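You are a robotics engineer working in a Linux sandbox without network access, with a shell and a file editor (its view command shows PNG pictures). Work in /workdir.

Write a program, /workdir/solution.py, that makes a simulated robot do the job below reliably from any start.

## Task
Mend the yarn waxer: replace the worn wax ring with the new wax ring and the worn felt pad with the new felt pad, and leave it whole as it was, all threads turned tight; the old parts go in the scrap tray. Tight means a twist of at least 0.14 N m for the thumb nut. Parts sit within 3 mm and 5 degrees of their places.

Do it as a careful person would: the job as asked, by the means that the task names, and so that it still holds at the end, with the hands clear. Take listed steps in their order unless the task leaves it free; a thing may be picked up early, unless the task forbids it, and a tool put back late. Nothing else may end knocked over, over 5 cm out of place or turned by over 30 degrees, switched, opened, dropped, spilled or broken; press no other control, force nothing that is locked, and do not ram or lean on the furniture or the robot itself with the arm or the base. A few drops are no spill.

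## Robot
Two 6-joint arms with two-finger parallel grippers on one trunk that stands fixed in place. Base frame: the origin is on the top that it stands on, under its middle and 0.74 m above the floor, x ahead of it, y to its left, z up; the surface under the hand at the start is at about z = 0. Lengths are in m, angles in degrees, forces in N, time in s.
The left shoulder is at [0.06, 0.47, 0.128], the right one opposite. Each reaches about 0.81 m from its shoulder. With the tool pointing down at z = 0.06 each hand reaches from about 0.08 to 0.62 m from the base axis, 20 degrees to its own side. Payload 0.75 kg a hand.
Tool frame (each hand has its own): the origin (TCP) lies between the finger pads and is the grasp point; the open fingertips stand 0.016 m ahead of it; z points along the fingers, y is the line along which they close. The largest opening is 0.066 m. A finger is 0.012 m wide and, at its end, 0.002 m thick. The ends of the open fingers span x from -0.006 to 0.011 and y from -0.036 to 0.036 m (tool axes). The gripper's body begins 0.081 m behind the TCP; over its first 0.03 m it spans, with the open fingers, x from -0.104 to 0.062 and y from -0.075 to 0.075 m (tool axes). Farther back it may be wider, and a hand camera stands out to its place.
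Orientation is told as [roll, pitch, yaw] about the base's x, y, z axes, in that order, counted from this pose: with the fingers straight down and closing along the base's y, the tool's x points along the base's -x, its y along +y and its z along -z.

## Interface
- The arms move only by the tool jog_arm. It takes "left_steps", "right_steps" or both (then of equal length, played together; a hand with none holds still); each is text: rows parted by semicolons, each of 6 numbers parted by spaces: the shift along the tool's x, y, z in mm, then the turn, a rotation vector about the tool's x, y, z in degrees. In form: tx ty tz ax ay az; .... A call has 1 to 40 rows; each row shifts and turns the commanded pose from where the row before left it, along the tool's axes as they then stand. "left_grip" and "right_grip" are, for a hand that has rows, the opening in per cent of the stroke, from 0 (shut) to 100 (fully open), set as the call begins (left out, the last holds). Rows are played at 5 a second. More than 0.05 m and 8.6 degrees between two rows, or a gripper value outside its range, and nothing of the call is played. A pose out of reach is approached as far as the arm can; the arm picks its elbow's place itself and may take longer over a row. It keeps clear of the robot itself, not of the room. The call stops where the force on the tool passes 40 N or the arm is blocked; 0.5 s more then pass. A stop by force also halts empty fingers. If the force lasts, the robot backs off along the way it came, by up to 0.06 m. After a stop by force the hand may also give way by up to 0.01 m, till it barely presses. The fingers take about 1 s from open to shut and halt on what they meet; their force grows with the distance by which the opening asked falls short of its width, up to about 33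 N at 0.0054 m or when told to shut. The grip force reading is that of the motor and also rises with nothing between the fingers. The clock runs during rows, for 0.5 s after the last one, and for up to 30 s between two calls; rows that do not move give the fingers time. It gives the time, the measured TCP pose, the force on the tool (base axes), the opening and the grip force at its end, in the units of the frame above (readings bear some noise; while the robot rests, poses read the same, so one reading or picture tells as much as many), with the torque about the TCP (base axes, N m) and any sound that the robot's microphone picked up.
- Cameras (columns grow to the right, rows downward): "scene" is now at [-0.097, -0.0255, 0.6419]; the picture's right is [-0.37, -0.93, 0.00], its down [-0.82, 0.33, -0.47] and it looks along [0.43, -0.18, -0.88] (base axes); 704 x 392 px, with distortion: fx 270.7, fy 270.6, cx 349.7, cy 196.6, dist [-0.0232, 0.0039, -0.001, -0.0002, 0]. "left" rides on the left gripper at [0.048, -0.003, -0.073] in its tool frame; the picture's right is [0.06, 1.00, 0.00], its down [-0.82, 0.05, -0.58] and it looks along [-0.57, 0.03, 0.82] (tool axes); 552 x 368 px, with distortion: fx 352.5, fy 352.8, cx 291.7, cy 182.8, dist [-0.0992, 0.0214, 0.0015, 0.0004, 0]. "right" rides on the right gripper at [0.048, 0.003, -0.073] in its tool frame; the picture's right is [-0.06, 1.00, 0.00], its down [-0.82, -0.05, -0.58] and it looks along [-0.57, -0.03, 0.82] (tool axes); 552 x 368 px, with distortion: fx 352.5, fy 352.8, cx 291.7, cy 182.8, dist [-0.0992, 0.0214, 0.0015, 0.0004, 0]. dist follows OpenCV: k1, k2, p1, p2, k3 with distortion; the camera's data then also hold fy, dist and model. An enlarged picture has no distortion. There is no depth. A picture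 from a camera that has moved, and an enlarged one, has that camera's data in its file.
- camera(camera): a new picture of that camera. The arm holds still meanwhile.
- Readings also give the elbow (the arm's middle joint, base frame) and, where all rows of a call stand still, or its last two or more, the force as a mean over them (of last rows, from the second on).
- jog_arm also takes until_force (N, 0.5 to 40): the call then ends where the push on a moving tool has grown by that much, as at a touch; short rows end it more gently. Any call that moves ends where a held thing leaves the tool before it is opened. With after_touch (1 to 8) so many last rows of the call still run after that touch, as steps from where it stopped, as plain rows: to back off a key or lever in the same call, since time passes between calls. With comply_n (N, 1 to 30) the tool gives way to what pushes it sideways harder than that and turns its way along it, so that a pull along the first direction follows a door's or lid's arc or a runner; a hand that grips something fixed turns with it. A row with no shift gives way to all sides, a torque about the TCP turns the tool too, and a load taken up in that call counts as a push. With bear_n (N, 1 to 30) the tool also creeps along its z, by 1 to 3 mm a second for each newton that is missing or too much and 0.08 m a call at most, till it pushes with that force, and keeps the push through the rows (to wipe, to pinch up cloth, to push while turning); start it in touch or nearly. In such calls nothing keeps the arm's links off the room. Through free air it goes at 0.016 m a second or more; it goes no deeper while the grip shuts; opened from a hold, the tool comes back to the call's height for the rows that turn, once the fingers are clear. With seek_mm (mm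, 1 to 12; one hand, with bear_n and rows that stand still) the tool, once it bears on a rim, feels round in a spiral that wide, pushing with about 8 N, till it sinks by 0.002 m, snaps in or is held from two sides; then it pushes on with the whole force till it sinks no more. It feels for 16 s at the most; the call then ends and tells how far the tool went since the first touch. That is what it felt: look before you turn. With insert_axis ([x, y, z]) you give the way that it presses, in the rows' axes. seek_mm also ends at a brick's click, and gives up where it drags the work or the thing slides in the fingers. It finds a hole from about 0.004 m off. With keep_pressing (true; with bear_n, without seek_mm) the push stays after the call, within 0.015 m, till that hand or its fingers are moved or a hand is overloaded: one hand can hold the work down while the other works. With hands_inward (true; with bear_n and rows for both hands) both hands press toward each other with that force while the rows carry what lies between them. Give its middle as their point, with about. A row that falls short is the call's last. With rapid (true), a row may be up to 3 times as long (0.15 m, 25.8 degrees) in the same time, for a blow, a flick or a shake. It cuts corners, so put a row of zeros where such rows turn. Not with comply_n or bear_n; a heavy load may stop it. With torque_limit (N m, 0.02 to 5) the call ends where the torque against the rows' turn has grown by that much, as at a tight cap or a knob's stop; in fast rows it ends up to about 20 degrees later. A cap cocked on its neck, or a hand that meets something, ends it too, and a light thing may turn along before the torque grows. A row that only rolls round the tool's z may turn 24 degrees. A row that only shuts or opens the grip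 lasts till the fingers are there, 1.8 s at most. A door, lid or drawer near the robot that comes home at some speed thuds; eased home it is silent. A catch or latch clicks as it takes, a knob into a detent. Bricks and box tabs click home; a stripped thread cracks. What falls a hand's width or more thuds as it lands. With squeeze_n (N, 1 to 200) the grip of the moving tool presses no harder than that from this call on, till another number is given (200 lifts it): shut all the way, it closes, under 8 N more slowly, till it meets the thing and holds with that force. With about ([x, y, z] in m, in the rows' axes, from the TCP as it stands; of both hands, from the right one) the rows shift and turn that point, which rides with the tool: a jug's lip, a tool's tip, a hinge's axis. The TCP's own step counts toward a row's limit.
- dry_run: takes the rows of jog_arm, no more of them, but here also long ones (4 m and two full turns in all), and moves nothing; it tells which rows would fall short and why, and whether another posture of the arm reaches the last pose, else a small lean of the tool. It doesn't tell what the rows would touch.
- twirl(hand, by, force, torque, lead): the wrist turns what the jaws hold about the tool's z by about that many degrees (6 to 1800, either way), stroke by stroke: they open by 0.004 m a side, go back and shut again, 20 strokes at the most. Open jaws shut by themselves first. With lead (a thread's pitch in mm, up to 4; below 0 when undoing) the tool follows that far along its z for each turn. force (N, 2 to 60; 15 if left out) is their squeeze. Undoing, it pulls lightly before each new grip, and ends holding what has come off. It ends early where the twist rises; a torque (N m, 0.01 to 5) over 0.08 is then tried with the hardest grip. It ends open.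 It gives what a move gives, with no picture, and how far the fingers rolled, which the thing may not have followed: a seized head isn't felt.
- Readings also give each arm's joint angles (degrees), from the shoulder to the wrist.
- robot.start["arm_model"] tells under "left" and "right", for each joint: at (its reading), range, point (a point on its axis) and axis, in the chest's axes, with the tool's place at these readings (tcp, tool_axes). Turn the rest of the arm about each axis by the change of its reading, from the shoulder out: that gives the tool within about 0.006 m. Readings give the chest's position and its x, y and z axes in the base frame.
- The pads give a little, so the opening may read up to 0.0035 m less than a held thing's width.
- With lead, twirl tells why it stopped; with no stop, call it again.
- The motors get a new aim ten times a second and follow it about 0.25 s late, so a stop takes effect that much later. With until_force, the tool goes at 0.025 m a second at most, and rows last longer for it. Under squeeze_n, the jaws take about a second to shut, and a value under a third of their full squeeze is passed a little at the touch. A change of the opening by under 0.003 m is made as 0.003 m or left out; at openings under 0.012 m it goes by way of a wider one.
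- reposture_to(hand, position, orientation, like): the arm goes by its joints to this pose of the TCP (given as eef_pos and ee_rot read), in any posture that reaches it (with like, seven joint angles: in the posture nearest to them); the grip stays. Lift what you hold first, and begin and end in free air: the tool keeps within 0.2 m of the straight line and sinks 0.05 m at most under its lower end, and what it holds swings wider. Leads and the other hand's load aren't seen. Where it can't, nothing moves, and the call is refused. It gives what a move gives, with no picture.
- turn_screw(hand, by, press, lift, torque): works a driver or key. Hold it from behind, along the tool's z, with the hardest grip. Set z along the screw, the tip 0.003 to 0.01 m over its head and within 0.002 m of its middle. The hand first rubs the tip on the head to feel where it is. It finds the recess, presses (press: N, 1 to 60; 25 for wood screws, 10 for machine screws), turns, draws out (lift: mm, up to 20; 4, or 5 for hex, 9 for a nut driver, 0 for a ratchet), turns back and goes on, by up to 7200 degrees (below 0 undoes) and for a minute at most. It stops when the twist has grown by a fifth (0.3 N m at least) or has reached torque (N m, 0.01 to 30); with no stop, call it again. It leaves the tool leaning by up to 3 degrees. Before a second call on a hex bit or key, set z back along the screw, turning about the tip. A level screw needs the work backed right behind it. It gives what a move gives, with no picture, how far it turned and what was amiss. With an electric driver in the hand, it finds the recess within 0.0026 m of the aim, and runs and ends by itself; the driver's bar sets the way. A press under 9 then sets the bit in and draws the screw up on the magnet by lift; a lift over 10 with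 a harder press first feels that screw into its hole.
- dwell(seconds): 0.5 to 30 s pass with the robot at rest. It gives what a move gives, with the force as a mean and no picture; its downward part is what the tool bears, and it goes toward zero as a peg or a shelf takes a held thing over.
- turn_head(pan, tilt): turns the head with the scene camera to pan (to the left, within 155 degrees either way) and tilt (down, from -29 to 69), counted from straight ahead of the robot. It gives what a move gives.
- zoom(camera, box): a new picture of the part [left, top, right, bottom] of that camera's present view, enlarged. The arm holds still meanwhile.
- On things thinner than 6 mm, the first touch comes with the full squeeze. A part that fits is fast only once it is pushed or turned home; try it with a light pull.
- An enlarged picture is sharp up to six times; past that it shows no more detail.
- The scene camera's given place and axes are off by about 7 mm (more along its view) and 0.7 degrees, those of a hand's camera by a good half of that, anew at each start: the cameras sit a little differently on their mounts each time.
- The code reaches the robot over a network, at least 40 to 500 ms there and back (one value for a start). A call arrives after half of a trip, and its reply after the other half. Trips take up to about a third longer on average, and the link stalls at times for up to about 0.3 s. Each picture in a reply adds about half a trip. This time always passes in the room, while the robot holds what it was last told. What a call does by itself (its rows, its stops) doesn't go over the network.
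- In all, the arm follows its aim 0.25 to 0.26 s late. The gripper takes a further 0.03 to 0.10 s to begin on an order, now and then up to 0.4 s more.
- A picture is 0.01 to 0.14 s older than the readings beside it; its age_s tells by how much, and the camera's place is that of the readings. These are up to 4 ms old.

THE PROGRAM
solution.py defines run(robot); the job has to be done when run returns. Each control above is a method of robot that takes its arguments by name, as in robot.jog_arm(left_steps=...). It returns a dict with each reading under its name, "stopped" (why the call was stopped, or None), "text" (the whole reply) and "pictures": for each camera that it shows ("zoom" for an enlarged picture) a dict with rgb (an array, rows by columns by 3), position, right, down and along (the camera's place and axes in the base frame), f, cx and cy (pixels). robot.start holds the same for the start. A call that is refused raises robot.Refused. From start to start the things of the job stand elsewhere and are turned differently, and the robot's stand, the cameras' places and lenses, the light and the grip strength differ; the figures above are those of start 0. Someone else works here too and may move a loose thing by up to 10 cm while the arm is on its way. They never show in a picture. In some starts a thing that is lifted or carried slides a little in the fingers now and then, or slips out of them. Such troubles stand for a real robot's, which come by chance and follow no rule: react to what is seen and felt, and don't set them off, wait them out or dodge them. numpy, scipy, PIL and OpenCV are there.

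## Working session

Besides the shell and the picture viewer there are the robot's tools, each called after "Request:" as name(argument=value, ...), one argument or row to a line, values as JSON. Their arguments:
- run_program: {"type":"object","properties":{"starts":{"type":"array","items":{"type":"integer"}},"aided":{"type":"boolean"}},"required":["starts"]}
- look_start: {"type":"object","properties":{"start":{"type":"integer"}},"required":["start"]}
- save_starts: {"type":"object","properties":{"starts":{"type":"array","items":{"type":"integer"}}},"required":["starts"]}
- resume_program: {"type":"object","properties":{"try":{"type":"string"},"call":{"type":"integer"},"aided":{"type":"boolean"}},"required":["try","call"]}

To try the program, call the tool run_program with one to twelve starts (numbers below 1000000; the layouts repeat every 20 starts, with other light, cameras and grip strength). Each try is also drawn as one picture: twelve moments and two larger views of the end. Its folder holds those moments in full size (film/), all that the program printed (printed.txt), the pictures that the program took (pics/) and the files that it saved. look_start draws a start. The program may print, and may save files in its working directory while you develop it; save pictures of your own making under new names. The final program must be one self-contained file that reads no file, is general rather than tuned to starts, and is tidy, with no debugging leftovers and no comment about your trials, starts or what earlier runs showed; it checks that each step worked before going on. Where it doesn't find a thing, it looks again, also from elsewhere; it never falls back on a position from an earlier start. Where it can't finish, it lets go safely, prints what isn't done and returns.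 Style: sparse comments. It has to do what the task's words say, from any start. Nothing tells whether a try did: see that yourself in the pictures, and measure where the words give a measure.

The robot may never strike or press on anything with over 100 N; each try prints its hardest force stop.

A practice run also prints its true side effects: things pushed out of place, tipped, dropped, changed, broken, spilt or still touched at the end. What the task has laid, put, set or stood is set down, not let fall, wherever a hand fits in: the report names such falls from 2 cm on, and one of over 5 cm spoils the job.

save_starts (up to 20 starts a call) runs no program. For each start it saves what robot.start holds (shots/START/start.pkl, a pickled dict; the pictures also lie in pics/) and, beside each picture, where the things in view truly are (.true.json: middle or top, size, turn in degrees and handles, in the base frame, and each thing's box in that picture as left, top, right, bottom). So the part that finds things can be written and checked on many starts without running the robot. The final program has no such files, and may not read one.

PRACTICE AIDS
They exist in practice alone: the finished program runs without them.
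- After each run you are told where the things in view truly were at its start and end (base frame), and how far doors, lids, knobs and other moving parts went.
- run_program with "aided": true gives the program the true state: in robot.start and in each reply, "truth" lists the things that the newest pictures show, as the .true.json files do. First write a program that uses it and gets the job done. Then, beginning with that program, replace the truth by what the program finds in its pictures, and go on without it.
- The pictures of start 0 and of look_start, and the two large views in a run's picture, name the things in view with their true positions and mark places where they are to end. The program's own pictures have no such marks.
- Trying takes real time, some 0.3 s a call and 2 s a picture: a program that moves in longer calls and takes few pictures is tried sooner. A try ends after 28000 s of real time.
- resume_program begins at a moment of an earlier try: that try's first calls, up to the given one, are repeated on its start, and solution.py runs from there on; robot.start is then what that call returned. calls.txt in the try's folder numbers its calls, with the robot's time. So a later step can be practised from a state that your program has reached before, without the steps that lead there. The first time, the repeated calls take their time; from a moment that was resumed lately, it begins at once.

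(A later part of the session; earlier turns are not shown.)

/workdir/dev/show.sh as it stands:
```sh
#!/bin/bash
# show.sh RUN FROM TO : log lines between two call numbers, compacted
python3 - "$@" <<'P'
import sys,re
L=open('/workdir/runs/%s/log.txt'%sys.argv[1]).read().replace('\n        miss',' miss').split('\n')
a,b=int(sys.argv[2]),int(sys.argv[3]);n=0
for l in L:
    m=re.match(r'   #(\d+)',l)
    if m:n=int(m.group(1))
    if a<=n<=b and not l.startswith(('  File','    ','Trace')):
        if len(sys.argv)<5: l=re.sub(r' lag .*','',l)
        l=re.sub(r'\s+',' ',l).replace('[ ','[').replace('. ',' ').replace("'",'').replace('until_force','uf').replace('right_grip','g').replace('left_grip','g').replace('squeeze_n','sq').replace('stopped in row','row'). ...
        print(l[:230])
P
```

```bash
cd /workdir && cat src/j_handling.py src/g_parts.py
```

```text
HEAD_POSES = [(-5, 62), (-25, 58), (15, 58), (-5, 48)]
TRAY_SPOTS = np.array(list(product([-25, 25, -40, 40], [0, -15, 15], [TRAY_FLOOR / MM]))) * MM


class Handling:
    """Finding, taking and setting down parts."""

    def __init__(self, robot):
        self.bench = Bench(robot)
        self.right, self.left = self.hands = self.bench.hands
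        self.misses = []

    def holder(self, part):
        return next((hand for hand in self.hands if hand.part is part), None)

    def make_way_for(self, hand):
        (self.left if hand is self.right else self.right).withdraw()

    def survey(self):
        for hand in self.hands:
            hand.withdraw()
        if self.bench.head and self.bench.survey():
            return
        for pan, tilt in HEAD_POSES:
            self.bench.aim_head(pan, tilt)
            if self.bench.survey():
                return
        raise Trouble("the waxer and the tray can't be seen")

    def look_at_waxer(self, hand, back=0.07):
        self.make_way_for(hand)
        for attempt, side in enumerate(np.radians([0, 0, 40])):
            if attempt == 1:
                self.survey()
            view = hand.visit(self.bench.waxer[:3, 3], 0.18 if hand.part else back, side)
            if self.bench.sight_waxer(hand, view):
                return view
        raise Trouble("the waxer can't be made out from near")

    def look_for(self, part, last_seen=None):
        """Finds a part anew: from the head, then with the hands' cameras as long as there is doubt."""
        bench = self.bench
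        bench.forget(part)
        if bench.find_on_spindle(bench.close_up, part):
            return
        score, T = self.spot(part, bench.overview)
        targets = [T[:3, 3] if score > SEEN else None, last_seen]
        targets += [place[:3, 3] for place in (bench.waxer, bench.board, bench.tray)]
        for side, target in product(np.radians([0, 60]), [target for target in targets if target is not None]):
            if score > SURE:
                break
            hand = self.left if target[1] > 0.04 else self.right
            self.make_way_for(hand)
            view = hand.visit(target, 0.1, side)
            if bench.sight_waxer(hand, view) and bench.find_on_spindle(view, part):
                return
            score, T = max((score, T), self.spot(part, view), key=first)
        if score < SEEN:
            raise Trouble("the %s can't be found" % part.name)
        point = part.middle(T)
        bench.loose[part] = part.resting(point * [1, 1, 0] + bench.floor(part)[cell_of(point)] * UP, rotvec(T[:3, :3]))

    def spot(self, part, view):
        """The score and pose of what is most like the part in a view.

        Places where a hand has missed it count for less, and so does a shape seen edge on, which any rim can mimic.
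        """
        bench, found = self.bench, [(0.0, np.eye(4))]
        for point in bench.likely_places(view, part):
            near = bench.zoom(point + slab(0.05, 0.05, -0.01, 0.02, 0.005)) if view is bench.overview else view
            score, T = bench.identify(near, part, point, 0.015)
            score -= 0.15 * sum(p is part and norm(q - point) < 0.025 for p, q in self.misses)
            score -= max(0, 0.25 - abs(T[:3, 2] @ unit(part.middle(T) - near.pose[:3, 3])))
            found.append((score * bench.vacant(part, part.middle(T)), T))
            if found[-1][0] > 2 * SEEN:
                break
        return max(found, key=first)

    @staticmethod
    def grasp(part, T, yaw=0.0, pitch=0.0):
        """The hand's pose that has the part at T across a diameter, with the fingertips just clear of its underside."""
        depth = part.height / 2 - part.gap + 3 * MM * abs(np.sin(pitch))
        return T @ hand_pose(part.height / 2 * UP, yaw, pitch) @ upright([-TIP_MIDDLE, 0, depth - TIPS])

    @staticmethod
    def best_pose(hand, room, choices, points):
        """The merit and the pose of the best (cost, pose) within reach, by the room that these tool points have."""
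        found = [(-np.inf, None)]
        for cost, T in choices:
            if tilt_of(T, -UP) < 46 * DEG and hand.reaches(T) and hand.reaches(at_height(T, SAFE_HEIGHT)):
                found.append(((room.around(apply(T, points)) or -5) - 0.6 * abs(hand.roll_at(T)) - cost, T))
        return max(found, key=first)

    def plan_grasp(self, hand, part):
        """The merit and the pose of the best grasp: square to the part where there is room, else leaning."""
        T, choices = self.bench.loose[part], []
        floor = apply(T, part.solid)[:, 2].min()
        pitches = [-30, 30, -42, 42] + [-55, 55, -90, 90, -140, 140] * (tilt_of(T) > 7 * DEG)
        for yaw, pitch in product(YAWS, [hand.pitch, *np.radians(pitches)]):
            grasp = lifted_clear(self.grasp(part, T, yaw, pitch), 2 * part.radius, floor + 1.5 * MM)
            cost = (2 + 3 * abs(pitch)) * (pitch != hand.pitch) + 12 * abs(grasp[2, 1]) + tilt_of(grasp, -UP)
            choices.append((cost, grasp))
        return self.best_pose(hand, self.bench.room(but=part), choices, hand_underside(2 * part.radius + 0.016))

    def close_on(self, hand, part, T, grasp, measure):
        """Takes hold of the part at T. measure(view) gives its pose once more, from just above it."""
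        hold = inv(grasp) @ T
        clear = TIPS - apply(hold, part.solid)[:, 2].min() + 4 * MM
        hand.go(backed(grasp, clear + 8 * MM), opening=2 * part.radius + 0.016)
        T = measure(hand.look())
        grasp = T @ inv(hold)
        if hand.glide(grasp, -grasp[:3, 2], (clear, 5 * MM, 0)) and norm(twist_to(hand.pose, grasp)[:3]) > 2.5 * MM:
            raise Trouble("the fingers met something beside the %s" % part.name)
        hand.settle(grasp, 1.6 * MM)
        hand.grip(part)
        hold = inv(hand.pose) @ T
        hand.part, hand.hold = part, shifted(hold, [0, -part.middle(hold)[1], 0])

    def pick(self, hand, part, grasp):
        bench = self.bench
        self.make_way_for(hand)
        hand.travel(backed(grasp, 0.055, 0.02), opening=hand.STROKE)
        point = part.middle(bench.loose[part])
        score, T = bench.identify(hand.look(), part, point, 0.025)
        if score < part.seen:
            self.misses.append((part, point))
            raise Trouble("the %s isn't where it was" % part.name)
        bench.loose[part] = T
        _, grasp = self.plan_grasp(hand, part)
        if grasp is None:
            return
        if norm(twist_to(hand.pose, grasp)[3:]) > 20 * DEG:
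            hand.travel(backed(grasp, 0.055))

        def measure(view):
            score, near = part.find(view, [T], 8 * MM, 4 * MM, 3 * MM, (1 if tilt_of(T) < 7 * DEG else 4) * DEG)
            if score < part.seen:
                raise Trouble("the %s isn't where it was" % part.name)
            return near
        self.close_on(hand, part, T, grasp, measure)
        del bench.loose[part]
        hand.go(shifted(hand.pose, 0.02 * UP), step=0.01)
        hand.look()

    def free_spots(self, part, hands):
        """Places on bare wood or on the board where these hands can set the part down and take it up."""
        bench = self.bench
        heights, points = bench.heights(but=part), hand_underside(2 * part.radius + 0.016)
        room, margin = Room(heights), part.radius + 0.012
        board = cells_in(bench.board, BOARD_HALF - margin) & (grown(heights > BOARD_TOP + MM, margin) == 0)
        usable = (board | (grown(~bench.wood | (heights > 0), margin) == 0)) & (CELLS[..., 0] > 0.05)
        for hand in hands:
            usable &= cells_near(hand.chain.shoulder, 0.535) & ~cells_near(hand.chain.shoulder, 0.25)
        spots = np.dstack([CELLS, heights])[::4, ::4][usable[::4, ::4]]
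        merit = -8 * np.linalg.norm(spots - bench.waxer[:3, 3], axis=1) - 1.0 * (spots[:, 2] > 0)
        open_air = cv2.distanceTransform(np.uint8(bench.heights(spindle=False) < 0.1), cv2.DIST_L2, 3) * CELL
        merit += 12 * np.minimum(open_air[cell_of(spots)], 0.16)
        if len(hands) == 1:
            merit -= 3 * (np.linalg.norm(spots - self.left.chain.shoulder, axis=1) < 0.6)
        for hand in hands:
            bearing = np.arctan2(*(spots - hand.chain.shoulder).T[1::-1])
            merit += np.max([room.around(apply(self.grasp(part, np.eye(4), yaw), points) + spots[:, None])
                             - 0.6 * abs(wrap(yaw - bearing)) for yaw in YAWS[::2]], axis=0)
        return spots[np.argsort(-merit)[:3]]

    def set_down(self, hand, spots):
        """Sets the held part down on the best of these spots, as flat as a lean of the hand can make it."""
        bench, part = self.bench, hand.part

        def over(spot, yaw):
            lean = swing(hand.hold[:3, 2], -UP)
            T = pose(turn(yaw * UP) @ FINGERS_DOWN @ turn(unit(lean) * min(norm(lean), 39 * DEG)), np.zeros(3))
            held = T @ hand.hold
            T = shifted(T, part.middle(part.resting(spot, rotvec(held[:3, :3]))) - part.middle(held))
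            return lifted_clear(T, hand.width, spot[2])

        choices = [(0.02 * i, over(spot, yaw)) for i, spot in enumerate(spots) for yaw in YAWS]
        points = np.vstack([hand_underside(2 * part.radius + 0.012), apply(hand.hold, part.solid)])
        _, goal = self.best_pose(hand, bench.room(but=part), choices, points)
        if goal is None:
            raise Trouble("there is no place for the %s" % part.name)
        spot = min(spots, key=lambda spot: norm(spot - part.middle(goal @ hand.hold)))
        hand.travel(shifted(goal, 0.035 * UP))
        hand.look()
        goal = over(spot, yaw_of(goal))
        touched = hand.glide(goal, UP, np.array([14, 4, -8, -18]) * MM, force=10)
        if not touched or hand.pose[2, 3] > goal[2, 3] + 8 * MM:
            raise Trouble("the place for the %s isn't clear" % part.name)
        bench.loose[part] = upright(part.middle(hand.pose @ hand.hold) * [1, 1, 0] + spot[2] * UP)
        if part.soft:  # Felt yields till the fingertips bear, and these would drag the tray along as they open.
            hand.move(shifted(hand.pose, 2 * MM * UP))
        hand.let_go()
SEEN, SURE = 0.4, 0.65


class Part:
    """A round part of the waxer. Its pose is that of the middle of its underside; sizes are given in mm.

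    tint bounds its colour. A faint part has a side that hardly shows against the tray. A score of seen confirms
    that the part is still in its place, and is lower for one that has the colour of the table.
    """
    HOLE = 4.3 * MM
    ROUGHNESS = 0.0
    LEANS = [lean * DEG * heading(way * DEG) for lean, step in ((20, 30), (40, 30), (65, 30), (90, 12))
             for way in range(0, 360, step)]

    def __init__(self, name, diameter, height, seat, tint, bevel=1, squeeze=16, faint=False, seen=SEEN):
        self.name, self.tint, self.faint, self.seen = name, np.float32(tint), faint, seen
        self.squeeze, self.soft = squeeze, squeeze < 5
        self.radius, self.height, self.seat, self.bevel = np.array([diameter / 2, height, seat, bevel]) * MM
        self.solid = self.body = puck(self.radius, 0, self.height, self.bevel)
        self.gap = min(4 * MM, 0.28 * self.height)

    def middle(self, T):
        return apply(T, self.height / 2 * UP)

    def resting(self, spot, lean=np.zeros(3)):
        """The pose in which the part, leaning so, has its middle over spot and its lowest point at spot's height."""
        T = pose(turn(lean), np.zeros(3))
        return shifted(T, spot - self.middle(T) * [1, 1, 0] - apply(T, self.solid)[:, 2].min() * UP)

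    def lines(self, view, T):
        """Points and directions along the silhouette, and along the rims of the face that the camera sees."""
        z = self.height * (apply(inv(T), view.pose[:3, 3])[2] > self.height / 2)
        rims = circle(self.radius - self.bevel, z), circle(self.HOLE, z), circle(self.HOLE, self.height - z)
        body, face, hole, far_hole = (view.outline(apply(T, shape)) for shape in (self.body, *rims))
        return [view.along(body, 60), view.within(face, 30, body), view.within(hole, 20, body),
                view.within(far_hole, 24, hole)]

    def contours(self, view):
        return lambda T, reach: [(ANY_COLOUR, *line) for line in self.lines(view, T)]

    @lru_cache(maxsize=4)
    def likeness(self, view):
        """How well each pixel has the part's colour, from -1 to 1."""
        low, high = self.tint
        beyond = np.max(np.maximum(low - view.tint, view.tint - high) * [1, 1, 0.4], axis=2)
        return np.float32(ramp(beyond, 0.03, -0.03)) * view.clear

    def scores(self, view, T, shifts):
        """How well edges and colour agree with the part at T, for each of these shifts in the picture."""
        uv, normals = view.across(*map(np.vstack, zip(*self.lines(view, T))))
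        xx, xy, yy = np.moveaxis(sample(view.edges, uv + shifts), -1, 0)
        edges = xx * normals[:, 0] ** 2 + 2 * xy * normals.prod(1) + yy * normals[:, 1] ** 2
        inner = 0.75 * uv[:48:2] + 0.25 * view.pixels(self.middle(T))
        shown = np.maximum(sample(view.clear, uv + shifts).sum(1), 0.8 * len(uv))
        return edges.sum(1) / shown + 0.3 * sample(self.likeness(view), inner + shifts).mean(1)

    def search(self, view, T, radius):
        """Slides the part over the picture by up to radius. Gives the best score and the pose that has it."""
        depth = view.depth(self.middle(T))
        reach = radius / depth * view.focal[0]
        step = np.linspace(-reach, reach, 2 * int(np.clip(reach / 1.5, 1, 22)) + 1)
        shifts = np.stack(np.meshgrid(step, step), -1).reshape(-1, 1, 2)
        scores = self.scores(view, T, shifts)
        return scores.max(), shifted(T, view.pose[:3, :2] @ (shifts[scores.argmax(), 0] / view.focal) * depth)

    def fit(self, view, T, guess, shift, height, lean):
        """Fits the part, which is expected at T within these deviations along its own axes. Gives score and pose."""
        axes = np.kron(np.eye(2), T[:3, :3])
        spread = axes @ variances(shift, shift, height, lean, lean, 1e-3) @ axes.T
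        reaches = np.maximum([6, 4, 3, 2, 2], self.ROUGHNESS * view.focal[0] / view.depth(self.middle(guess)))
        fit = Fit(view, T, spread, self.contours(view), reaches, twist_to(T, guess))
        return fit.share * self.scores(view, fit.pose, np.zeros((1, 1, 2)))[0], fit.pose

    def find(self, view, poses, radius, *deviations):
        """The score and pose of the best fit within radius of any of these poses."""
        found = sorted((self.search(view, T, radius) + (T,) for T in poses), key=first, reverse=True)
        return max((self.fit(view, T, guess, *deviations) for _, guess, T in found[:3 + len(poses) // 6]), key=first)


class Nut(Part):
    """A fluted knob with a chamfered top, on a short neck."""
    ROUGHNESS = 1 * MM
    LEANS = Part.LEANS + [np.pi * heading(0)]

    def __init__(self, *sizes, **options):
        super().__init__(*sizes, **options)
        self.face, self.neck = circle(self.radius - self.bevel, self.height), puck(8 * MM, 0, 4.5 * MM, 0)
        self.body = np.vstack([circle(self.radius, 4.5 * MM), circle(self.radius, 17 * MM), self.face])
        self.solid, self.gap = np.vstack([self.body, self.neck]), 2 * MM

    def lines(self, view, T):
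        height = apply(inv(T), view.pose[:3, 3])[2]
        shapes = self.body, self.neck, self.face, circle(self.radius, 4.5 * MM), circle(8 * MM, 0), circle(3.3 * MM, 0)
        body, neck, face, underside, end, hole = (view.outline(apply(T, shape)) for shape in shapes)
        rims = [(face, 40)] if height > self.height else [(underside, 30), (end, 20), (hole, 12)] if height < 0 else []
        lines = [view.without(body, 60, neck), view.without(neck, 30, body)]
        return lines + [view.within(rim, count, body) for rim, count in rims]


def waxer_contours(view, stack):
    """The plate's outline, and those of the porcelain discs and the nut where they stand out from what is behind.

    The plate's near sides mirror the table, so they are left out.
    """
    mixes = {"plate": GREEN, "disc": WHITE, "nut": BLACK}
    alike = {"plate": (), "disc": ("disc",), "nut": ("weight", "pad", "ring")}
    bodies = [("plate", PLATE)] + [(part.name.split()[-1], part.body + height * UP) for part, height in stack.items()]
    posts = [puck(0.012, PLATE_TOP, 0.065, 0) + [side * 0.085, 0, 0] for side in (1, -1)] + [SPINDLE]

    def at(T, reach):
        outlines = [view.outline(apply(T, solid)) for _, solid in bodies]
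        corners, found = [view.flat(outline) for outline in outlines], []
        for i, (kind, _) in enumerate(bodies):
            if kind in mixes:
                points, directions = view.along(outlines[i], 200 if kind == "plate" else 60)
                hiding = corners[i + 1:] + [corners[k] for k in range(i) if bodies[k][0] in alike[kind]]
                hiding += [view.flat(view.outline(apply(T, post))) for post in posts if kind == "plate"]
                shown = apply(inv(T), points)[:, 2] > 11 * MM
                for other in hiding:
                    shown &= ~view.covered(points, other, reach + 2)
                found.append((mixes[kind], points[shown], directions[shown]))
        return found
    return at


def rough_twist(view, T, spread, stack):
    """The twist from T, within about spread, that best puts the plate on green and the parts and the table off it."""
    solids = [SPINDLE] + [part.body + height * UP for part, height in stack.items()]
    level = grid(*(PLATE_HALF + 0.016), PLATE_TOP, 0.008)
    for solid in solids:
        level = level[~view.covered(apply(T, level), view.flat(view.outline(apply(T, solid))), 0)]
    rims = np.vstack([circle(0.85 * part.radius, height + part.height, 30) for part, height in stack.items()])
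    signs = np.r_[np.where((abs(level[:, :2]) < PLATE_HALF).all(1), 1, -1), -np.ones(len(rims))]
    points = np.vstack([level, rims]) @ T[:3, :3].T
    green = cv2.GaussianBlur(np.float32(greenness(view)), (0, 0), 2) * view.clear
    random, mean, spread = np.random.default_rng(0), np.zeros(6), 2 * spread
    for count in (1200, 400, 300, 300, 300):
        twists = random.multivariate_normal(mean, 1.5 * spread, count)
        placed = points @ turn(twists[:, 3:]).transpose(0, 2, 1) + twists[:, None, :3] + T[:3, 3]
        best = twists[np.argsort(sample(green, view.pixels(placed)) @ signs)[-25:]]
        mean, spread = best.mean(0), np.cov(best.T)
    return mean
```

```bash
cd /workdir && cat src/k_job.py
```

```text
PITCH = 1 * MM
STROKE_TURN = 168 * DEG
STROKE_RISE = PITCH * STROKE_TURN / (2 * np.pi)
THREAD = 6.5 * MM
SHOULDER = 96 * MM
TIGHT = 0.23


class Job(Handling):
    """The work on the waxer. Each step tells whether it is seen to be done, and else works toward that."""

    def __init__(self, robot):
        super().__init__(robot)
        self.tight, self.scrapped, bench = False, set(), self.bench
        self.setbacks = Trouble, robot.Refused, ValueError  # The last is what a degenerate fit raises.
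        park, scrap = (self.park, "take off the %s"), (self.scrap, "put the %s in the scrap tray")
        install, fasten = (self.install, "put on the %s"), (self.fasten, "turn the %s tight")
        check = (self.scrap, "see that the %s is still in the scrap tray")
        order = [(park, bench.nut), (park, bench.weight), (park, bench.disc), (scrap, bench.old_pad),
                 (scrap, bench.old_ring), (install, bench.ring), (install, bench.disc), (install, bench.pad),
                 (install, bench.weight), (fasten, bench.nut), (check, bench.old_pad), (check, bench.old_ring)]
        self.steps = [(step, part, task) for (step, task), part in order]

    def get_bearings(self):
        for hand in self.hands:
            hand.withdraw()
            for yaw in np.radians([-20, 20, 0]):
                if hand.calibrate():
                    break
                hand.go(hand_pose(hand.pose[:3, 3], yaw))
        self.survey()
        for hand in (self.left, self.right):
            self.look_at_waxer(hand, back=0.11)
        self.survey()
        if norm((self.bench.waxer[:3, 3] - self.right.chain.shoulder)[:2]) > 0.525:
            self.right.pitch = -8 * DEG  # An arm that is stretched out straight moves in jerks.
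        for part in (self.bench.ring, self.bench.pad):
            self.look_for(part)

    def over_spindle(self, hand, height):
        """The hand's pose that has the held part upright on the spindle's line, at this height."""
        now = hand.pose @ hand.hold
        return pose(turn(swing(now[:3, 2], UP)) @ now[:3, :3], apply(self.bench.waxer, height * UP)) @ inv(hand.hold)

    def held_height(self, hand):
        return (inv(self.bench.waxer) @ hand.pose @ hand.hold)[2, 3]

    def slide(self, hand, end, force=12):
        """Takes the held part along the spindle in short steps. Tells whether it met something."""
        start = self.held_height(hand)
        heights = np.linspace(start, end, int(abs(end - start) / 0.012) + 2)[1:]
        return hand.glide(self.over_spindle(hand, 0), self.bench.waxer[:3, 2], heights, force)

    def take_hold(self, hand, part):
        """Grips the topmost part on the spindle."""
        bench = self.bench
        self.look_at_waxer(hand)
        yaw = hand.bearing(bench.waxer[:3, 3])
        T = bench.on_spindle(bench.stack[part], yaw)
        grasp = self.grasp(part, T, pitch=hand.pitch)
        hand.go(at_height(grasp, STUD_TOP + TIPS + 0.02))

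        def measure(view):
            if not bench.sight_waxer(hand, view):
                raise Trouble("the waxer isn't where it was")
            return bench.on_spindle(bench.stack[part], yaw)
        self.close_on(hand, part, T, grasp, measure)

    def draw_off(self, hand):
        part = hand.part
        if self.slide(hand, STUD_TOP + 0.01, force=15) and self.slide(hand, STUD_TOP + 0.01, force=10):
            self.lower(hand)
            raise Trouble("the %s doesn't come off the spindle" % part.name)
        del self.bench.stack[part]
        hand.look()

    def lower(self, hand):
        """Slides the held part down the spindle till it bears, and lets go there."""
        part = hand.part
        for force in (10, 14, 18):
            self.slide(hand, part.seat - 16 * MM, force)
            if self.held_height(hand) < part.seat + 3 * MM:
                break
        self.bench.stack[part] = max(part.seat, self.held_height(hand))
        hand.let_go()

    def fetch(self, part, hands, squarely=False):
        """Gets the part into one of these hands, by way of the table where need be."""
        bench = self.bench
        for _ in range(8):
            hand = self.holder(part)
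            if hand in hands and (hand.holds_squarely() or not squarely):
                return hand
            if hand:
                self.set_down(hand, self.free_spots(part, {hand, self.right}))
            elif part is bench.nut and part in bench.stack:
                self.unscrew()
            elif part in bench.stack:
                self.take_hold(self.right, part)
                self.draw_off(self.right)
            else:
                plans = [(*self.plan_grasp(hand, part), hand) for hand in self.hands]
                _, grasp, hand = max(plans, key=lambda p: p[0] + 2 * (p[2] is self.right) + 1.5 * (p[2] in hands))
                if grasp is None:
                    raise Trouble("the %s is out of reach" % part.name)
                self.pick(hand, part, grasp)
        raise Trouble("the %s can't be held squarely" % part.name)

    def bring_over_stud(self, hand):
        bench = self.bench
        for again in (False, True):
            if again:
                self.look_at_waxer(hand)
            level = hand_pose(bench.waxer[:3, 3] + SAFE_HEIGHT * UP, hand.bearing(bench.waxer[:3, 3]), hand.pitch)
            hand.travel(shifted(level, -level[:3, :3] @ hand.hold[:3, 3] * [1, 1, 0]))
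            hand.go(self.over_spindle(hand, STUD_TOP + 0.018))
            view = hand.look()
            if not hand.holds_squarely():
                raise Trouble("the %s has shifted in the fingers" % hand.part.name)
            if bench.sight_waxer(hand, view):
                hand.glide(self.over_spindle(hand, 0), UP, STUD_TOP + np.array([0.012, 0.007, 0.003]))
                return
        raise Trouble("the waxer isn't where it was")

    def seek(self, hand):
        hand.command(hand.aim, rest=2, bear_n=5, seek_mm=3)
        hand.check_hold()

    def put_on(self, hand):
        part = hand.part
        self.bring_over_stud(hand)
        hold, stuck = hand.hold, self.slide(hand, SHOULDER + MM if part.soft else SHOULDER - 7 * MM)
        if part.soft:
            expected = self.held_height(hand)
            hand.look()
            stuck = stuck or self.held_height(hand) > expected + 4 * MM
        elif stuck:
            self.seek(hand)
            stuck = self.slide(hand, SHOULDER - 7 * MM)
        if stuck and self.held_height(hand) > SHOULDER - 2 * MM:
            raise Trouble("the %s doesn't go on the spindle" % part.name)
        hand.hold = hold
        self.lower(hand)

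    def stroke_middle(self):
        """The yaw about which the right hand has most room to turn the nut."""
        hand, room = self.right, self.bench.room(spindle=False)
        centre, points = apply(self.bench.waxer, 0.108 * UP), hand_underside(0.045)
        bearing = hand.bearing(centre)
        sweep = np.linspace(-0.5, 0.5, 13) * STROKE_TURN

        def merit(middle):
            rooms = [room.around(apply(hand_pose(centre, middle + yaw), points)) for yaw in sweep]
            return min(rooms) - abs(middle - bearing + 25 * DEG)
        return max(bearing + np.arange(-60, 61, 10) * DEG, key=merit)

    def grip_nut(self, yaw):
        """Takes the nut on the stud with the last joint's axis on the spindle's."""
        hand, nut = self.right, self.bench.nut
        T = self.bench.on_spindle(self.bench.stack[nut], yaw)
        grasp = T @ pose(FINGERS_DOWN, (TIPS + nut.gap) * UP)
        if hand.pose[2, 3] > grasp[2, 3] + 0.01:
            hand.travel(backed(grasp, 0.032), opening=0.046)
            hand.glide(grasp, UP, (0.021, 0.006, 0))
        else:
            hand.open(0.042)
            hand.roll(hand.roll_at(hand.pose) - hand.roll_at(grasp), spin=22 * DEG)
        hand.settle(grasp, 1.4 * MM)
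        hand.grip(nut)
        hold = inv(hand.pose) @ T
        hand.part, hand.hold = nut, shifted(hold, [0, -hold[1, 3], 0])

    def nut_lifts(self):
        """Tries the held nut with a light pull. A joint that sticks may let it rise only as the pull eases."""
        hand, start = self.right, self.right.pose
        hand.step(shifted(start, 5 * MM * UP), step=0.003, until_force=20)
        if hand.pose[2, 3] - start[2, 3] <= 2.5 * MM:
            hand.relax()
        return hand.pose[2, 3] - start[2, 3] > 2.5 * MM

    def unscrew(self):
        hand, stack, nut = self.right, self.bench.stack, self.bench.nut
        self.look_at_waxer(hand)
        middle = self.stroke_middle()
        for stroke in range(24):
            self.grip_nut(middle - STROKE_TURN / 2)
            hand.roll(-STROKE_TURN, -STROKE_RISE, spin=(8 if stroke == 0 else 21) * DEG)
            stack[nut] = min(stack[nut] + STROKE_RISE, nut.seat + THREAD)
            if stack[nut] > nut.seat + THREAD - 0.6 * MM and self.nut_lifts():
                if not self.slide(hand, STUD_TOP + 0.01):
                    del stack[nut]
                    hand.look()
                    return
                self.slide(hand, stack[nut])
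        raise Trouble("the thumb nut doesn't come off")

    def start_nut(self):
        hand, nut = self.fetch(self.bench.nut, [self.right], squarely=True), self.bench.nut
        self.bring_over_stud(hand)
        self.slide(hand, nut.seat - 8 * MM, force=10)
        hand.look()
        if self.held_height(hand) > nut.seat + THREAD + 2 * MM:
            self.seek(hand)
            hand.look()
        if abs(self.held_height(hand) - nut.seat - THREAD) > 3 * MM or tilt_of(hand.pose @ hand.hold) > 8 * DEG:
            raise Trouble("the thumb nut doesn't go on the stud")
        self.bench.stack[nut] = nut.seat + THREAD

    def screw_down(self):
        hand, stack, nut = self.right, self.bench.stack, self.bench.nut
        middle, idle = self.stroke_middle(), []
        for _ in range(24):
            self.grip_nut(middle + STROKE_TURN / 2)
            start = hand.roll_at(hand.pose)
            hand.step(shifted(hand.pose, -1 * MM * UP), until_force=8)
            stopped = hand.roll(STROKE_TURN - 30 * DEG, STROKE_RISE, torque_limit=0.12,
                                spin=(21 if stack[nut] > nut.seat + 2 * MM else 8) * DEG)
            stack[nut] = max(stack[nut] - PITCH * (start - hand.roll_at(hand.pose)) / (2 * np.pi), nut.seat)
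            if not stopped and hand.twist > -0.16:
                idle.append(-hand.twist)
            elif self.tighten(friction=np.clip(np.median(idle or [0.04]), 0.02, 0.07)):
                self.tight = True
                hand.let_go()
                return
        raise Trouble("the thumb nut doesn't come tight")

    def tighten(self, friction):
        """Turns the nut on in small steps. Tells whether the twist rose to TIGHT, or nearly so before the grip gave."""
        twists = [0.0]
        while len(twists) < 19:
            self.right.roll(2.5 * DEG, rest=1)
            twists.append(-self.right.twist - friction)
            if np.mean(twists[-2:]) > TIGHT or twists[-1] > TIGHT + 0.07:
                return True
        return np.convolve(twists, [0.5, 0.5]).max() > TIGHT - 0.04

    def park(self, part):
        """Sets a part aside. The worn felt would clamp the spindle in a grip, so it rides off on the disc."""
        bench = self.bench
        if part not in bench.loose:
            self.set_down(self.fetch(part, [self.right]), self.free_spots(part, [self.right]))
        if part is bench.disc:
            bench.forget(bench.old_pad)
            bench.loose[bench.old_pad] = shifted(bench.loose[part], part.height * UP)
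        return True

    def look_into_tray(self):
        hand, bench = self.right, self.bench
        self.make_way_for(hand)
        view = hand.visit(bench.tray[:3, 3], 0.1)
        if not bench.sight_tray(view):
            self.survey()
        return view

    def scrap(self, part):
        """Lays a part flat in the tray. One that has merely fallen in is taken up and laid down properly."""
        bench = self.bench
        if part in self.scrapped and bench.in_tray(part):
            score, T = bench.identify(self.look_into_tray(), part, part.middle(bench.loose[part]), 0.02)
            if score < SEEN:
                raise Trouble("the %s can't be seen in the tray" % part.name)
            bench.loose[part] = T
            return bench.in_tray(part)
        self.scrapped.discard(part)
        hand = self.fetch(part, [self.right])
        self.look_into_tray()
        self.set_down(hand, apply(bench.tray, TRAY_SPOTS))
        self.scrapped.add(part)

    def height_seen(self, part):
        """How far above its seat the part is seen on the spindle."""
        if not self.bench.find_on_spindle(self.look_at_waxer(self.right), part):
            raise Trouble("the %s can't be seen on the spindle" % part.name)
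        return self.bench.stack[part] - part.seat

    def install(self, part):
        bench = self.bench
        if part not in bench.stack:
            above = bench.waxer[:3, 3] + (SAFE_HEIGHT + 0.04) * UP
            hands = self.hands if self.left.reaches(hand_pose(above, self.left.bearing(above))) else [self.right]
            self.put_on(self.fetch(part, hands, squarely=True))
        elif self.height_seen(part) > 2.5 * MM:
            self.take_hold(self.right, part)
            self.lower(self.right)
        else:
            bench.stack[part] = part.seat
            return True

    def fasten(self, nut):
        if nut not in self.bench.stack:
            self.start_nut()
        elif self.height_seen(nut) < 2.5 * MM and self.tight:
            return True
        elif self.tight:
            self.tight = False
            self.unscrew()
            return False
        self.screw_down()

    def recover(self, part):
        """Gets the hands clear and looks at everything anew."""
        bench = self.bench
        hand = min(self.hands, key=lambda hand: norm(hand.pose[:2, 3] - bench.waxer[:2, 3]))
        last_seen = bench.loose[part][:3, 3] if part in bench.loose else hand.pose[:3, 3] * [1, 1, 0]
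        if hand.part and part in bench.stack:
            hand.let_go()
        for hand in self.hands:
            if not hand.part and hand.width < 2 * part.radius + 0.01:
                hand.open(2 * part.radius + 0.012)
        bench.forget(part)
        self.survey()
        if not self.holder(part):
            self.look_for(part, last_seen)

    def manage(self, step, part):
        """Repeats a step till it is done, with a fresh look at everything after each trouble."""
        troubles, muddled = [], False
        for _ in range(24):
            try:
                if muddled:
                    self.recover(part)
                muddled = False
                if step(part):
                    return
            except self.setbacks as trouble:
                print("Trouble:", trouble)
                troubles.append(str(trouble))
                muddled = True
                if troubles.count(troubles[-1]) > 5:
                    break
        raise Trouble("the %s can't be brought to its place" % part.name)

    def mend(self):
        for tries_left in (2, 1, 0):
            try:
                self.get_bearings()
                break
            except self.setbacks:
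                if not tries_left:
                    raise
        while self.steps:
            self.manage(*self.steps[0][:2])
            self.steps.pop(0)

    def finish(self):
        """Sets down whatever is still held, and takes the hands clear."""
        for hand in sorted(self.hands, key=lambda hand: hand.pose[2, 3]):
            for _ in range(3):
                try:
                    if hand.part in self.bench.stack:
                        hand.let_go()
                    elif hand.part:
                        self.make_way_for(hand)
                        self.set_down(hand, self.free_spots(hand.part, [hand]))
                    hand.withdraw()
                    break
                except self.setbacks as trouble:
                    print("Trouble:", trouble)


def run(robot):
    job = Job(robot)
    try:
        job.mend()
    except job.setbacks as trouble:
        print("Giving up:", trouble)
    finally:
        job.finish()
        for _, part, task in job.steps:
            print("Not done:", task % part.name)
```

```bash
cd /workdir && dev/show.sh 054_start103 135 188 | cut -c1-200 | grep -v 'miss \[' | head -120
```

```text
 #136 camera {camera: right}
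 find[136] measure_hold porcelain disc 15 score 0.54 at [230.2 -120.3 124.9] moved [0.5 0.5 6.3] tilt 3 -true [4 1.6 6.4]
 find[136] measure_hold porcelain disc 1 score 0.48 at [229.3 -121.4 118.1] moved [-0.4 -0.6 -0.6] tilt 1 -true [3.3 0.6 -0.4]
set_down right (after #136)
 #140 camera {camera: right}
 find[140] measure_hold porcelain disc 15 score 0.38 at [50.3 -128.2 33.6] moved [-0.1 0.2 -0.4] tilt 2 -true [2.3 3.6 -104.9]
 find[140] measure_hold porcelain disc 1 score 0.37 at [50.3 -128.3 33.7] moved [-0.1 0.2 -0.4] tilt 1 -true [2.3 3.6 -104.8]
 #145 r [0 0 0 0 0 0.] p [44.8 -131.2 19.5] F [-0.7 -4.3 0.8] tz -0.06 w 46.1/15.2 
 #146 r [0 0 0 0 0 0.] {g: 90.77} p [44.8 -130.9 19.4] F [0.6 -4 -0.5] tz -0.01 w 60.1/0.0 
scrap worn felt pad (after #148)
fetch worn felt pad (after #148)
pick right worn felt pad (after #148)
 #150 r [-27.6 -81.2 -3.6 -0.1 -1.1 98.4] {g: 100.0} p [-55.5 -132.2 155.5] F [-0.4 0.3 0.7] tz 0.01 w 65.9/0.0 
 #152 r [-11.5 -10.3 78.1 0.4 -0 4.5] {uf: 20} p [-55.3 -132.1 155.4] F [-0.6 0.8 0.7] tz -0.01 w 65.9/0.0 
 #153 r [-32.8 -74 77.4 0.4 0.3 91.1] {uf: 20} p [-55.2 -132.1 155.5] F [-0.4 0.5 0.4] tz 0.00 w 65.9/0.1 
 #154 r [-32.7 -73.9 77.5 0.4 0.3 91.1] {uf: 20} p [-55.2 -132.1 155.5] F [-0.2 -0.1 0.6] tz 0.04 w 65.9/0.0 
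 #155 r [-32.7 -73.9 77.5 0.4 0.3 91.1] {uf: 20} p [-55.2 -132.1 155.5] F [-0.4 0.4 0.3] tz 0.01 w 65.9/0.1 
 #156 r [-32.7 -73.9 77.5 0.4 0.3 91.1] {uf: 20} p [-55.2 -132.1 155.5] F [-0.8 0.7 0.2] tz -0.01 w 65.9/0.0 
 #157 r [-32.7 -73.9 77.5 0.4 0.3 91.1] {uf: 20} p [-55.2 -132.1 155.5] F [-0.7 1.2 0 ] tz -0.05 w 65.9/0.1 
TROUBLE the right arm doesnt follow (after #157)
recover worn felt pad (after #157)
survey (after #157)
 #159 zoom {camera: scene, box: [123, 96, 588, 295]}
 #160 zoom {camera: scene, box: [326, 159, 443, 235]}
 waxer[160] True share 0.97 [222.7 -119.9 -0 ] tilt 0.08 -true [3.7 0.1]
 survey True [222.5 -345 ] [200 150.]
look_for worn felt pad (after #160)
 find[160] find_on_spindle worn felt pad 13 score -0.01 at [222.7 -120 77.7] moved [-0.1 -0.1 8.7] tilt 0 -true [172.7 12 68.2]
spot worn felt pad (after #160)
 #161 zoom {camera: scene, box: [375, 241, 428, 292]}
 find[161] identify worn felt pad 6 score 1.04 at [52.1 -131.5 12.1] moved [-1.7 -0.4 12.1] tilt 1 -true [2 0.5 2.6]
 find[161] identify worn felt pad 66 score 1.13 at [51.7 -131.1 14.4] moved [-2.1 -1.5 4.6] tilt 3 -true [1.5 1 4.9]
scrap worn felt pad (after #161)
fetch worn felt pad (after #161)
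pick right worn felt pad (after #161)
 #162 r [232.8 -135.1 49.7 -2.3 0.5 179.3] {g: 100.0} p [151.1 -262 179.2] F [-0.8 -4.8 -2.3] tz 0.02 w 65.9/0.0 
 #163 r [9 -147.7 24.2 -2.5 -0.8 69.1] {g: 100.0} p [151.3 -261.4 178.5] F [-1.1 -3.6 -1.9] tz 0.01 w 65.9/0.1 
 #164 r [8.7 -147.3 23.5 -2.5 -0.8 69.2] {g: 100.0} p [152 -260.7 178.8] F [-1.6 -2.9 -0.7] tz 0.03 w 65.9/0.1 
 #165 r [7 -147.5 24.1 -2.6 -0.7 68.8] {g: 100.0} p [152.4 -260.6 178.6] F [-3 -2.7 -0.9] tz -0.05 w 65.9/0.1 
 #166 r [6.1 -147.9 24.2 -2.7 -0.7 68.7] {g: 100.0} p [152.6 -260.2 178.3] F [-1.3 -3.2 -1.1] tz -0.03 w 65.9/0.0 
 #167 r [5.9 -147.5 23.7 -2.7 -0.5 68.5] {g: 100.0} p [153.1 -259.9 178.5] F [-1.5 -1.8 -0.9] tz -0.01 w 65.9/0.0 
TROUBLE the right arm doesnt follow (after #167)
recover worn felt pad (after #167)
survey (after #167)
 #170 zoom {camera: scene, box: [123, 96, 588, 295]}
 #171 zoom {camera: scene, box: [326, 160, 443, 235]}
 waxer[171] True share 0.98 [222.8 -119.9 0 ] tilt 0.06 -true [3.8 0.1]
 survey True [222.5 -345 ] [200 150.]
look_for worn felt pad (after #171)
 find[171] find_on_spindle worn felt pad 13 score -0.01 at [222.8 -119.9 67.8] moved [-0.1 0.1 -1.2] tilt 0 -true [172.8 12.1 58.3]
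spot worn felt pad (after #171)
 #172 zoom {camera: scene, box: [375, 241, 428, 292]}
 find[172] identify worn felt pad 6 score 1.05 at [52.4 -131.8 10.8] moved [-1.5 -0.6 10.8] tilt 1 -true [2.3 0.3 1.3]
 find[172] identify worn felt pad 66 score 1.10 at [52 -131.4 12.2] moved [-1.8 -1.7 2.4] tilt 1 -true [2 0.5 2.7]
scrap worn felt pad (after #172)
fetch worn felt pad (after #172)
pick right worn felt pad (after #172)
 #176 camera {camera: right}
 find[176] identify worn felt pad 6 score 0.92 at [53 -127.5 10 ] moved [0.7 4.2 10 ] tilt 1 -true [2.9 4.4 0.5]
 find[176] identify worn felt pad 66 score 0.98 at [53.2 -127.3 10.4] moved [0.9 2.9 0.6] tilt 4 -true [3 4.4 0.9]
close_on right worn felt pad (after #176)
 #178 camera {camera: right}
 find[178] measure worn felt pad 1 score 0.98 at [52.4 -127.8 9.9] moved [-0.6 -0.3 -0.1] tilt 1 -true [2.4 4.1 0.4]
 #182 r [0 0 0 0 0 0.] {sq: 3.5, g: 0.0} p [48.3 -129.5 29.3] F [-0.6 0.7 4.3] tz -0.02 w 27.9/4.5 
 #184 camera {camera: right}
 find[184] measure_hold worn felt pad 15 score 0.74 at [49.8 -124.9 27.5] moved [-4.3 0.3 -3.2] tilt 8 -true [1.4 4.3 -3.1]
 find[184] measure_hold worn felt pad 1 score 0.46 at [51.6 -125.8 30.3] moved [-2.5 -0.6 -0.4] tilt 1 -true [2.6 3.1 -0.2]
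look_into_tray (after #184)
 #188 camera {camera: right}
 find[188] measure_hold worn felt pad 15 score 0.79 at [129 -306.8 137.1] moved [1.1 -1.3 -2.4] tilt 6 -true [2.5 0.2 -3.4]
 find[188] measure_hold worn felt pad 1 score 0.66 at [128.2 -306.6 138.4] moved [0.4 -1 -1.1] tilt 3 -true [2 0.4 -2.2]
 tray[188] True [217.5 -342.5] -true [-0.5 2.5]
set_down right (after #188)
```

```bash
cd /workdir && for r in runs/04[3-9]* runs/05*; do n=$(grep -c SHORT $r/log.txt 2>/dev/null); if [ "$n" != "0" ] && [ -n "$n" ]; then echo "$r $n"; grep SHORT $r/log.txt | cut -c1-170 | head -3; fi; done; cat src/c_shapes.py src/f_table.py
```

```text
runs/053_start90 1
SHORT 457 reach, approached as far as the arm can: row 5 (row 5: the arm is stretched; short by 0.003 m and 7.0 degrees)
runs/054_start103 13
SHORT 150 ed as far as the arm can: row 2 (row 2: the arm would meet the robot's body; short by 0.006 m and 6.0 degrees)
SHORT 152 hed as far as the arm can: row 1 (row 1: the arm would meet the robot's body; short by 0.01 m and 1.0 degrees)
SHORT 153 ed as far as the arm can: row 1 (row 1: the arm would meet the robot's body; short by 0.003 m and 2.0 degrees)
def circle(radius, z, count=60):
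    angle = np.arange(count) * 2 * np.pi / count
    return np.c_[radius * np.cos(angle), radius * np.sin(angle), np.full(count, z)]


def puck(radius, bottom, top, bevel):
    rings = [(radius - bevel, bottom), (radius, bottom + bevel), (radius, top - bevel), (radius - bevel, top)]
    return np.vstack([circle(r, z) for r, z in rings])


def slab(half_length, half_width, bottom, top, rounding):
    arc = np.radians([0, 30, 60, 90])
    a, e = (grid.ravel() for grid in np.meshgrid(arc, arc))
    corner = rounding * np.c_[np.cos(e) * np.cos(a), np.cos(e) * np.sin(a), np.sin(e)]
    corner += np.array([half_length, half_width, (top - bottom) / 2]) - rounding
    return np.vstack([corner * signs for signs in product((1, -1), repeat=3)]) + (top + bottom) / 2 * UP


def grid(half_length, half_width, z, step=0.01):
    axes = [np.linspace(-half, half, int(2 * half / step) + 2) for half in (half_length, half_width)]
    x, y = np.meshgrid(*axes)
    return np.c_[x.ravel(), y.ravel(), np.full(x.size, z)]


TIPS = 16.1 * MM
TIP_MIDDLE = 3.4 * MM
FINGER = np.array([[13.5, 12.7, -8.9], [8.5, 1.9, 16.1], [8.5, -0.1, 16.1], [-1.3, -0.1, 16.1], [-15.7, 3.9, -23.9],
                   [18.5, 23.5, -33.9], [-22.9, 5.9, -43.9], [20, 70, -40], [-20, 70, -40]]) * MM


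def fingers(opening):
    return [(FINGER + [0, opening / 2, 0]) * [1, side, 1] for side in (1, -1)]


PLATE_HALF = np.array([0.11, 0.05])
PLATE_TOP = 17.3 * MM
PLATE = slab(*PLATE_HALF, 5.2 * MM, PLATE_TOP, 4 * MM)
STUD_TOP = 108 * MM
SPINDLE = puck(4.5 * MM, PLATE_TOP, STUD_TOP, 0)
TRAY_HALF, TRAY_FLOOR, TRAY_RIM = np.array([0.075, 0.06]), 4 * MM, 22 * MM
BOARD_HALF, BOARD_TOP = np.array([0.1, 0.11]), 12 * MM
CELL = 2.5 * MM
CELLS = np.stack(np.meshgrid(np.arange(-0.08, 0.66, CELL), np.arange(-0.62, 0.56, CELL), indexing="ij"), -1)


def cell_of(points):
    index = np.rint((np.asarray(points)[..., :2] - CELLS[0, 0]) / CELL).astype(int)
    return tuple(np.moveaxis(np.clip(index, 0, np.array(CELLS.shape[:2]) - 1), -1, 0))


def cells_in(T, half):
    return (abs((CELLS - T[:2, 3]) @ T[:2, :2]) < half).all(-1)


def cells_near(point, radius):
    return np.linalg.norm(CELLS - point[:2], axis=-1) < radius


def levels_near(heights, point, radius):
    return np.unique(heights[cell_of(point + grid(radius, radius, 0, CELL))])


def grown(cells, margin):
    size = 2 * int(round(margin / CELL)) + 1
    return cv2.dilate(np.float32(cells), cv2.getStructuringElement(cv2.MORPH_ELLIPSE, (size, size)))


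def ramp(value, zero, one):
    return np.clip((value - zero) / (one - zero), -1, 1)


def greenness(view):
    red, yellow, _ = cv2.split(view.tint)
    return np.minimum((ramp(red, -0.2, -0.3) + ramp(0.6 * yellow - red, 0.2, 0.3)) / 2, ramp(yellow, 0.2, 0.1))


def greyness(view):
    return np.minimum(ramp(view.tint[..., 1], -0.2, -0.3), ramp(view.tint[..., 2], -1.0, -0.8))


def woodness(view):
    red, yellow, light = cv2.split(view.tint)
    return np.minimum(ramp(np.hypot(red + 0.15 * light, yellow + 0.22 * light), 0.22, 0.16), ramp(light, -1.3, -1.1))


def from_above(view, image, z):
    """An image laid over the table's cells at height z, zero where the view doesn't show them."""
    points = np.dstack([CELLS, np.full(CELLS.shape[:2], z)])
    return sample(np.float32(image), view.pixels(points)) * view.shows(points)


def find_rectangle(evidence, half, where=True, yaws=np.arange(-180, 0, 6) * DEG):
    """The pose of the rectangle that is best filled with evidence and bare round about, and its score up to 1."""
    span = np.arange(-1, 1.001, 1 / int((norm(half) + 0.02) / CELL)) * int((norm(half) + 0.02) / CELL) * CELL
    offsets = np.stack(np.meshgrid(span, span, indexing="ij"), -1)

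    def trial(yaw):
        beyond = (abs(offsets @ turn(yaw * UP)[:2, :2]) - half).max(-1)
        inside = np.clip(0.5 - beyond / CELL, 0, 1)
        around = (1 - inside) * (beyond < 0.014)
        kernel = (inside / inside.sum() - around / around.sum()) / 2
        scores = np.where(where, cv2.filter2D(np.float32(evidence), -1, kernel, borderType=cv2.BORDER_CONSTANT), -1)
        best = np.unravel_index(scores.argmax(), scores.shape)
        return scores[best], yaw, best

    _, rough, _ = max(map(trial, yaws))
    score, yaw, best = max(map(trial, rough + np.arange(-3, 4) * DEG))
    return upright([*CELLS[best], 0], yaw), score


def rising_outward(strange):
    """Heights for large unknown things such as the leaflet, which are taken to rise steeply from their near foot."""
    strange = np.uint8(strange & (CELLS[..., 0] > 0.2))
    strange = cv2.morphologyEx(strange, cv2.MORPH_CLOSE, np.ones((7, 7), np.uint8))
    strange = cv2.morphologyEx(strange, cv2.MORPH_OPEN, np.ones((23, 23), np.uint8))
    return np.float32(3 * CELL * np.cumsum(np.cumsum(strange, axis=0) > 0, axis=0))


def hand_underside(opening):
    """Points on the fingers, the camera and the body of a hand, in its tool frame."""
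    points = [grid(0.085, 0.075, TIPS - 0.095, 0.012) - [0.02, 0, 0], grid(0.022, 0.024, TIPS - 0.075) + [0.048, 0, 0]]
    for h in np.arange(0, 0.09, 0.005):
        xs = np.linspace(-1.3 * MM - 0.36 * h, 8.5 * MM + 0.2 * h, 3)
        ys = opening / 2 + np.array([0, 2 * MM + 0.45 * h])
        points.append([[x, side * y, TIPS - h] for x, y, side in product(xs, ys, (1, -1))])
    return np.vstack(points)


class Room:
    """How much room a hand has over a map of heights."""
    MARGINS = np.array([0, 2.5, 5, 10, 15, 20]) * MM

    def __init__(self, heights):
        self.maps = np.dstack([grown(heights, margin) for margin in self.MARGINS])

    def around(self, points):
        """The count of margins that the points keep, for each set of points along the last axis but one."""
        return (self.maps[cell_of(points)] < points[..., 2:] + 4 * MM).all(-2).sum(-1)
```

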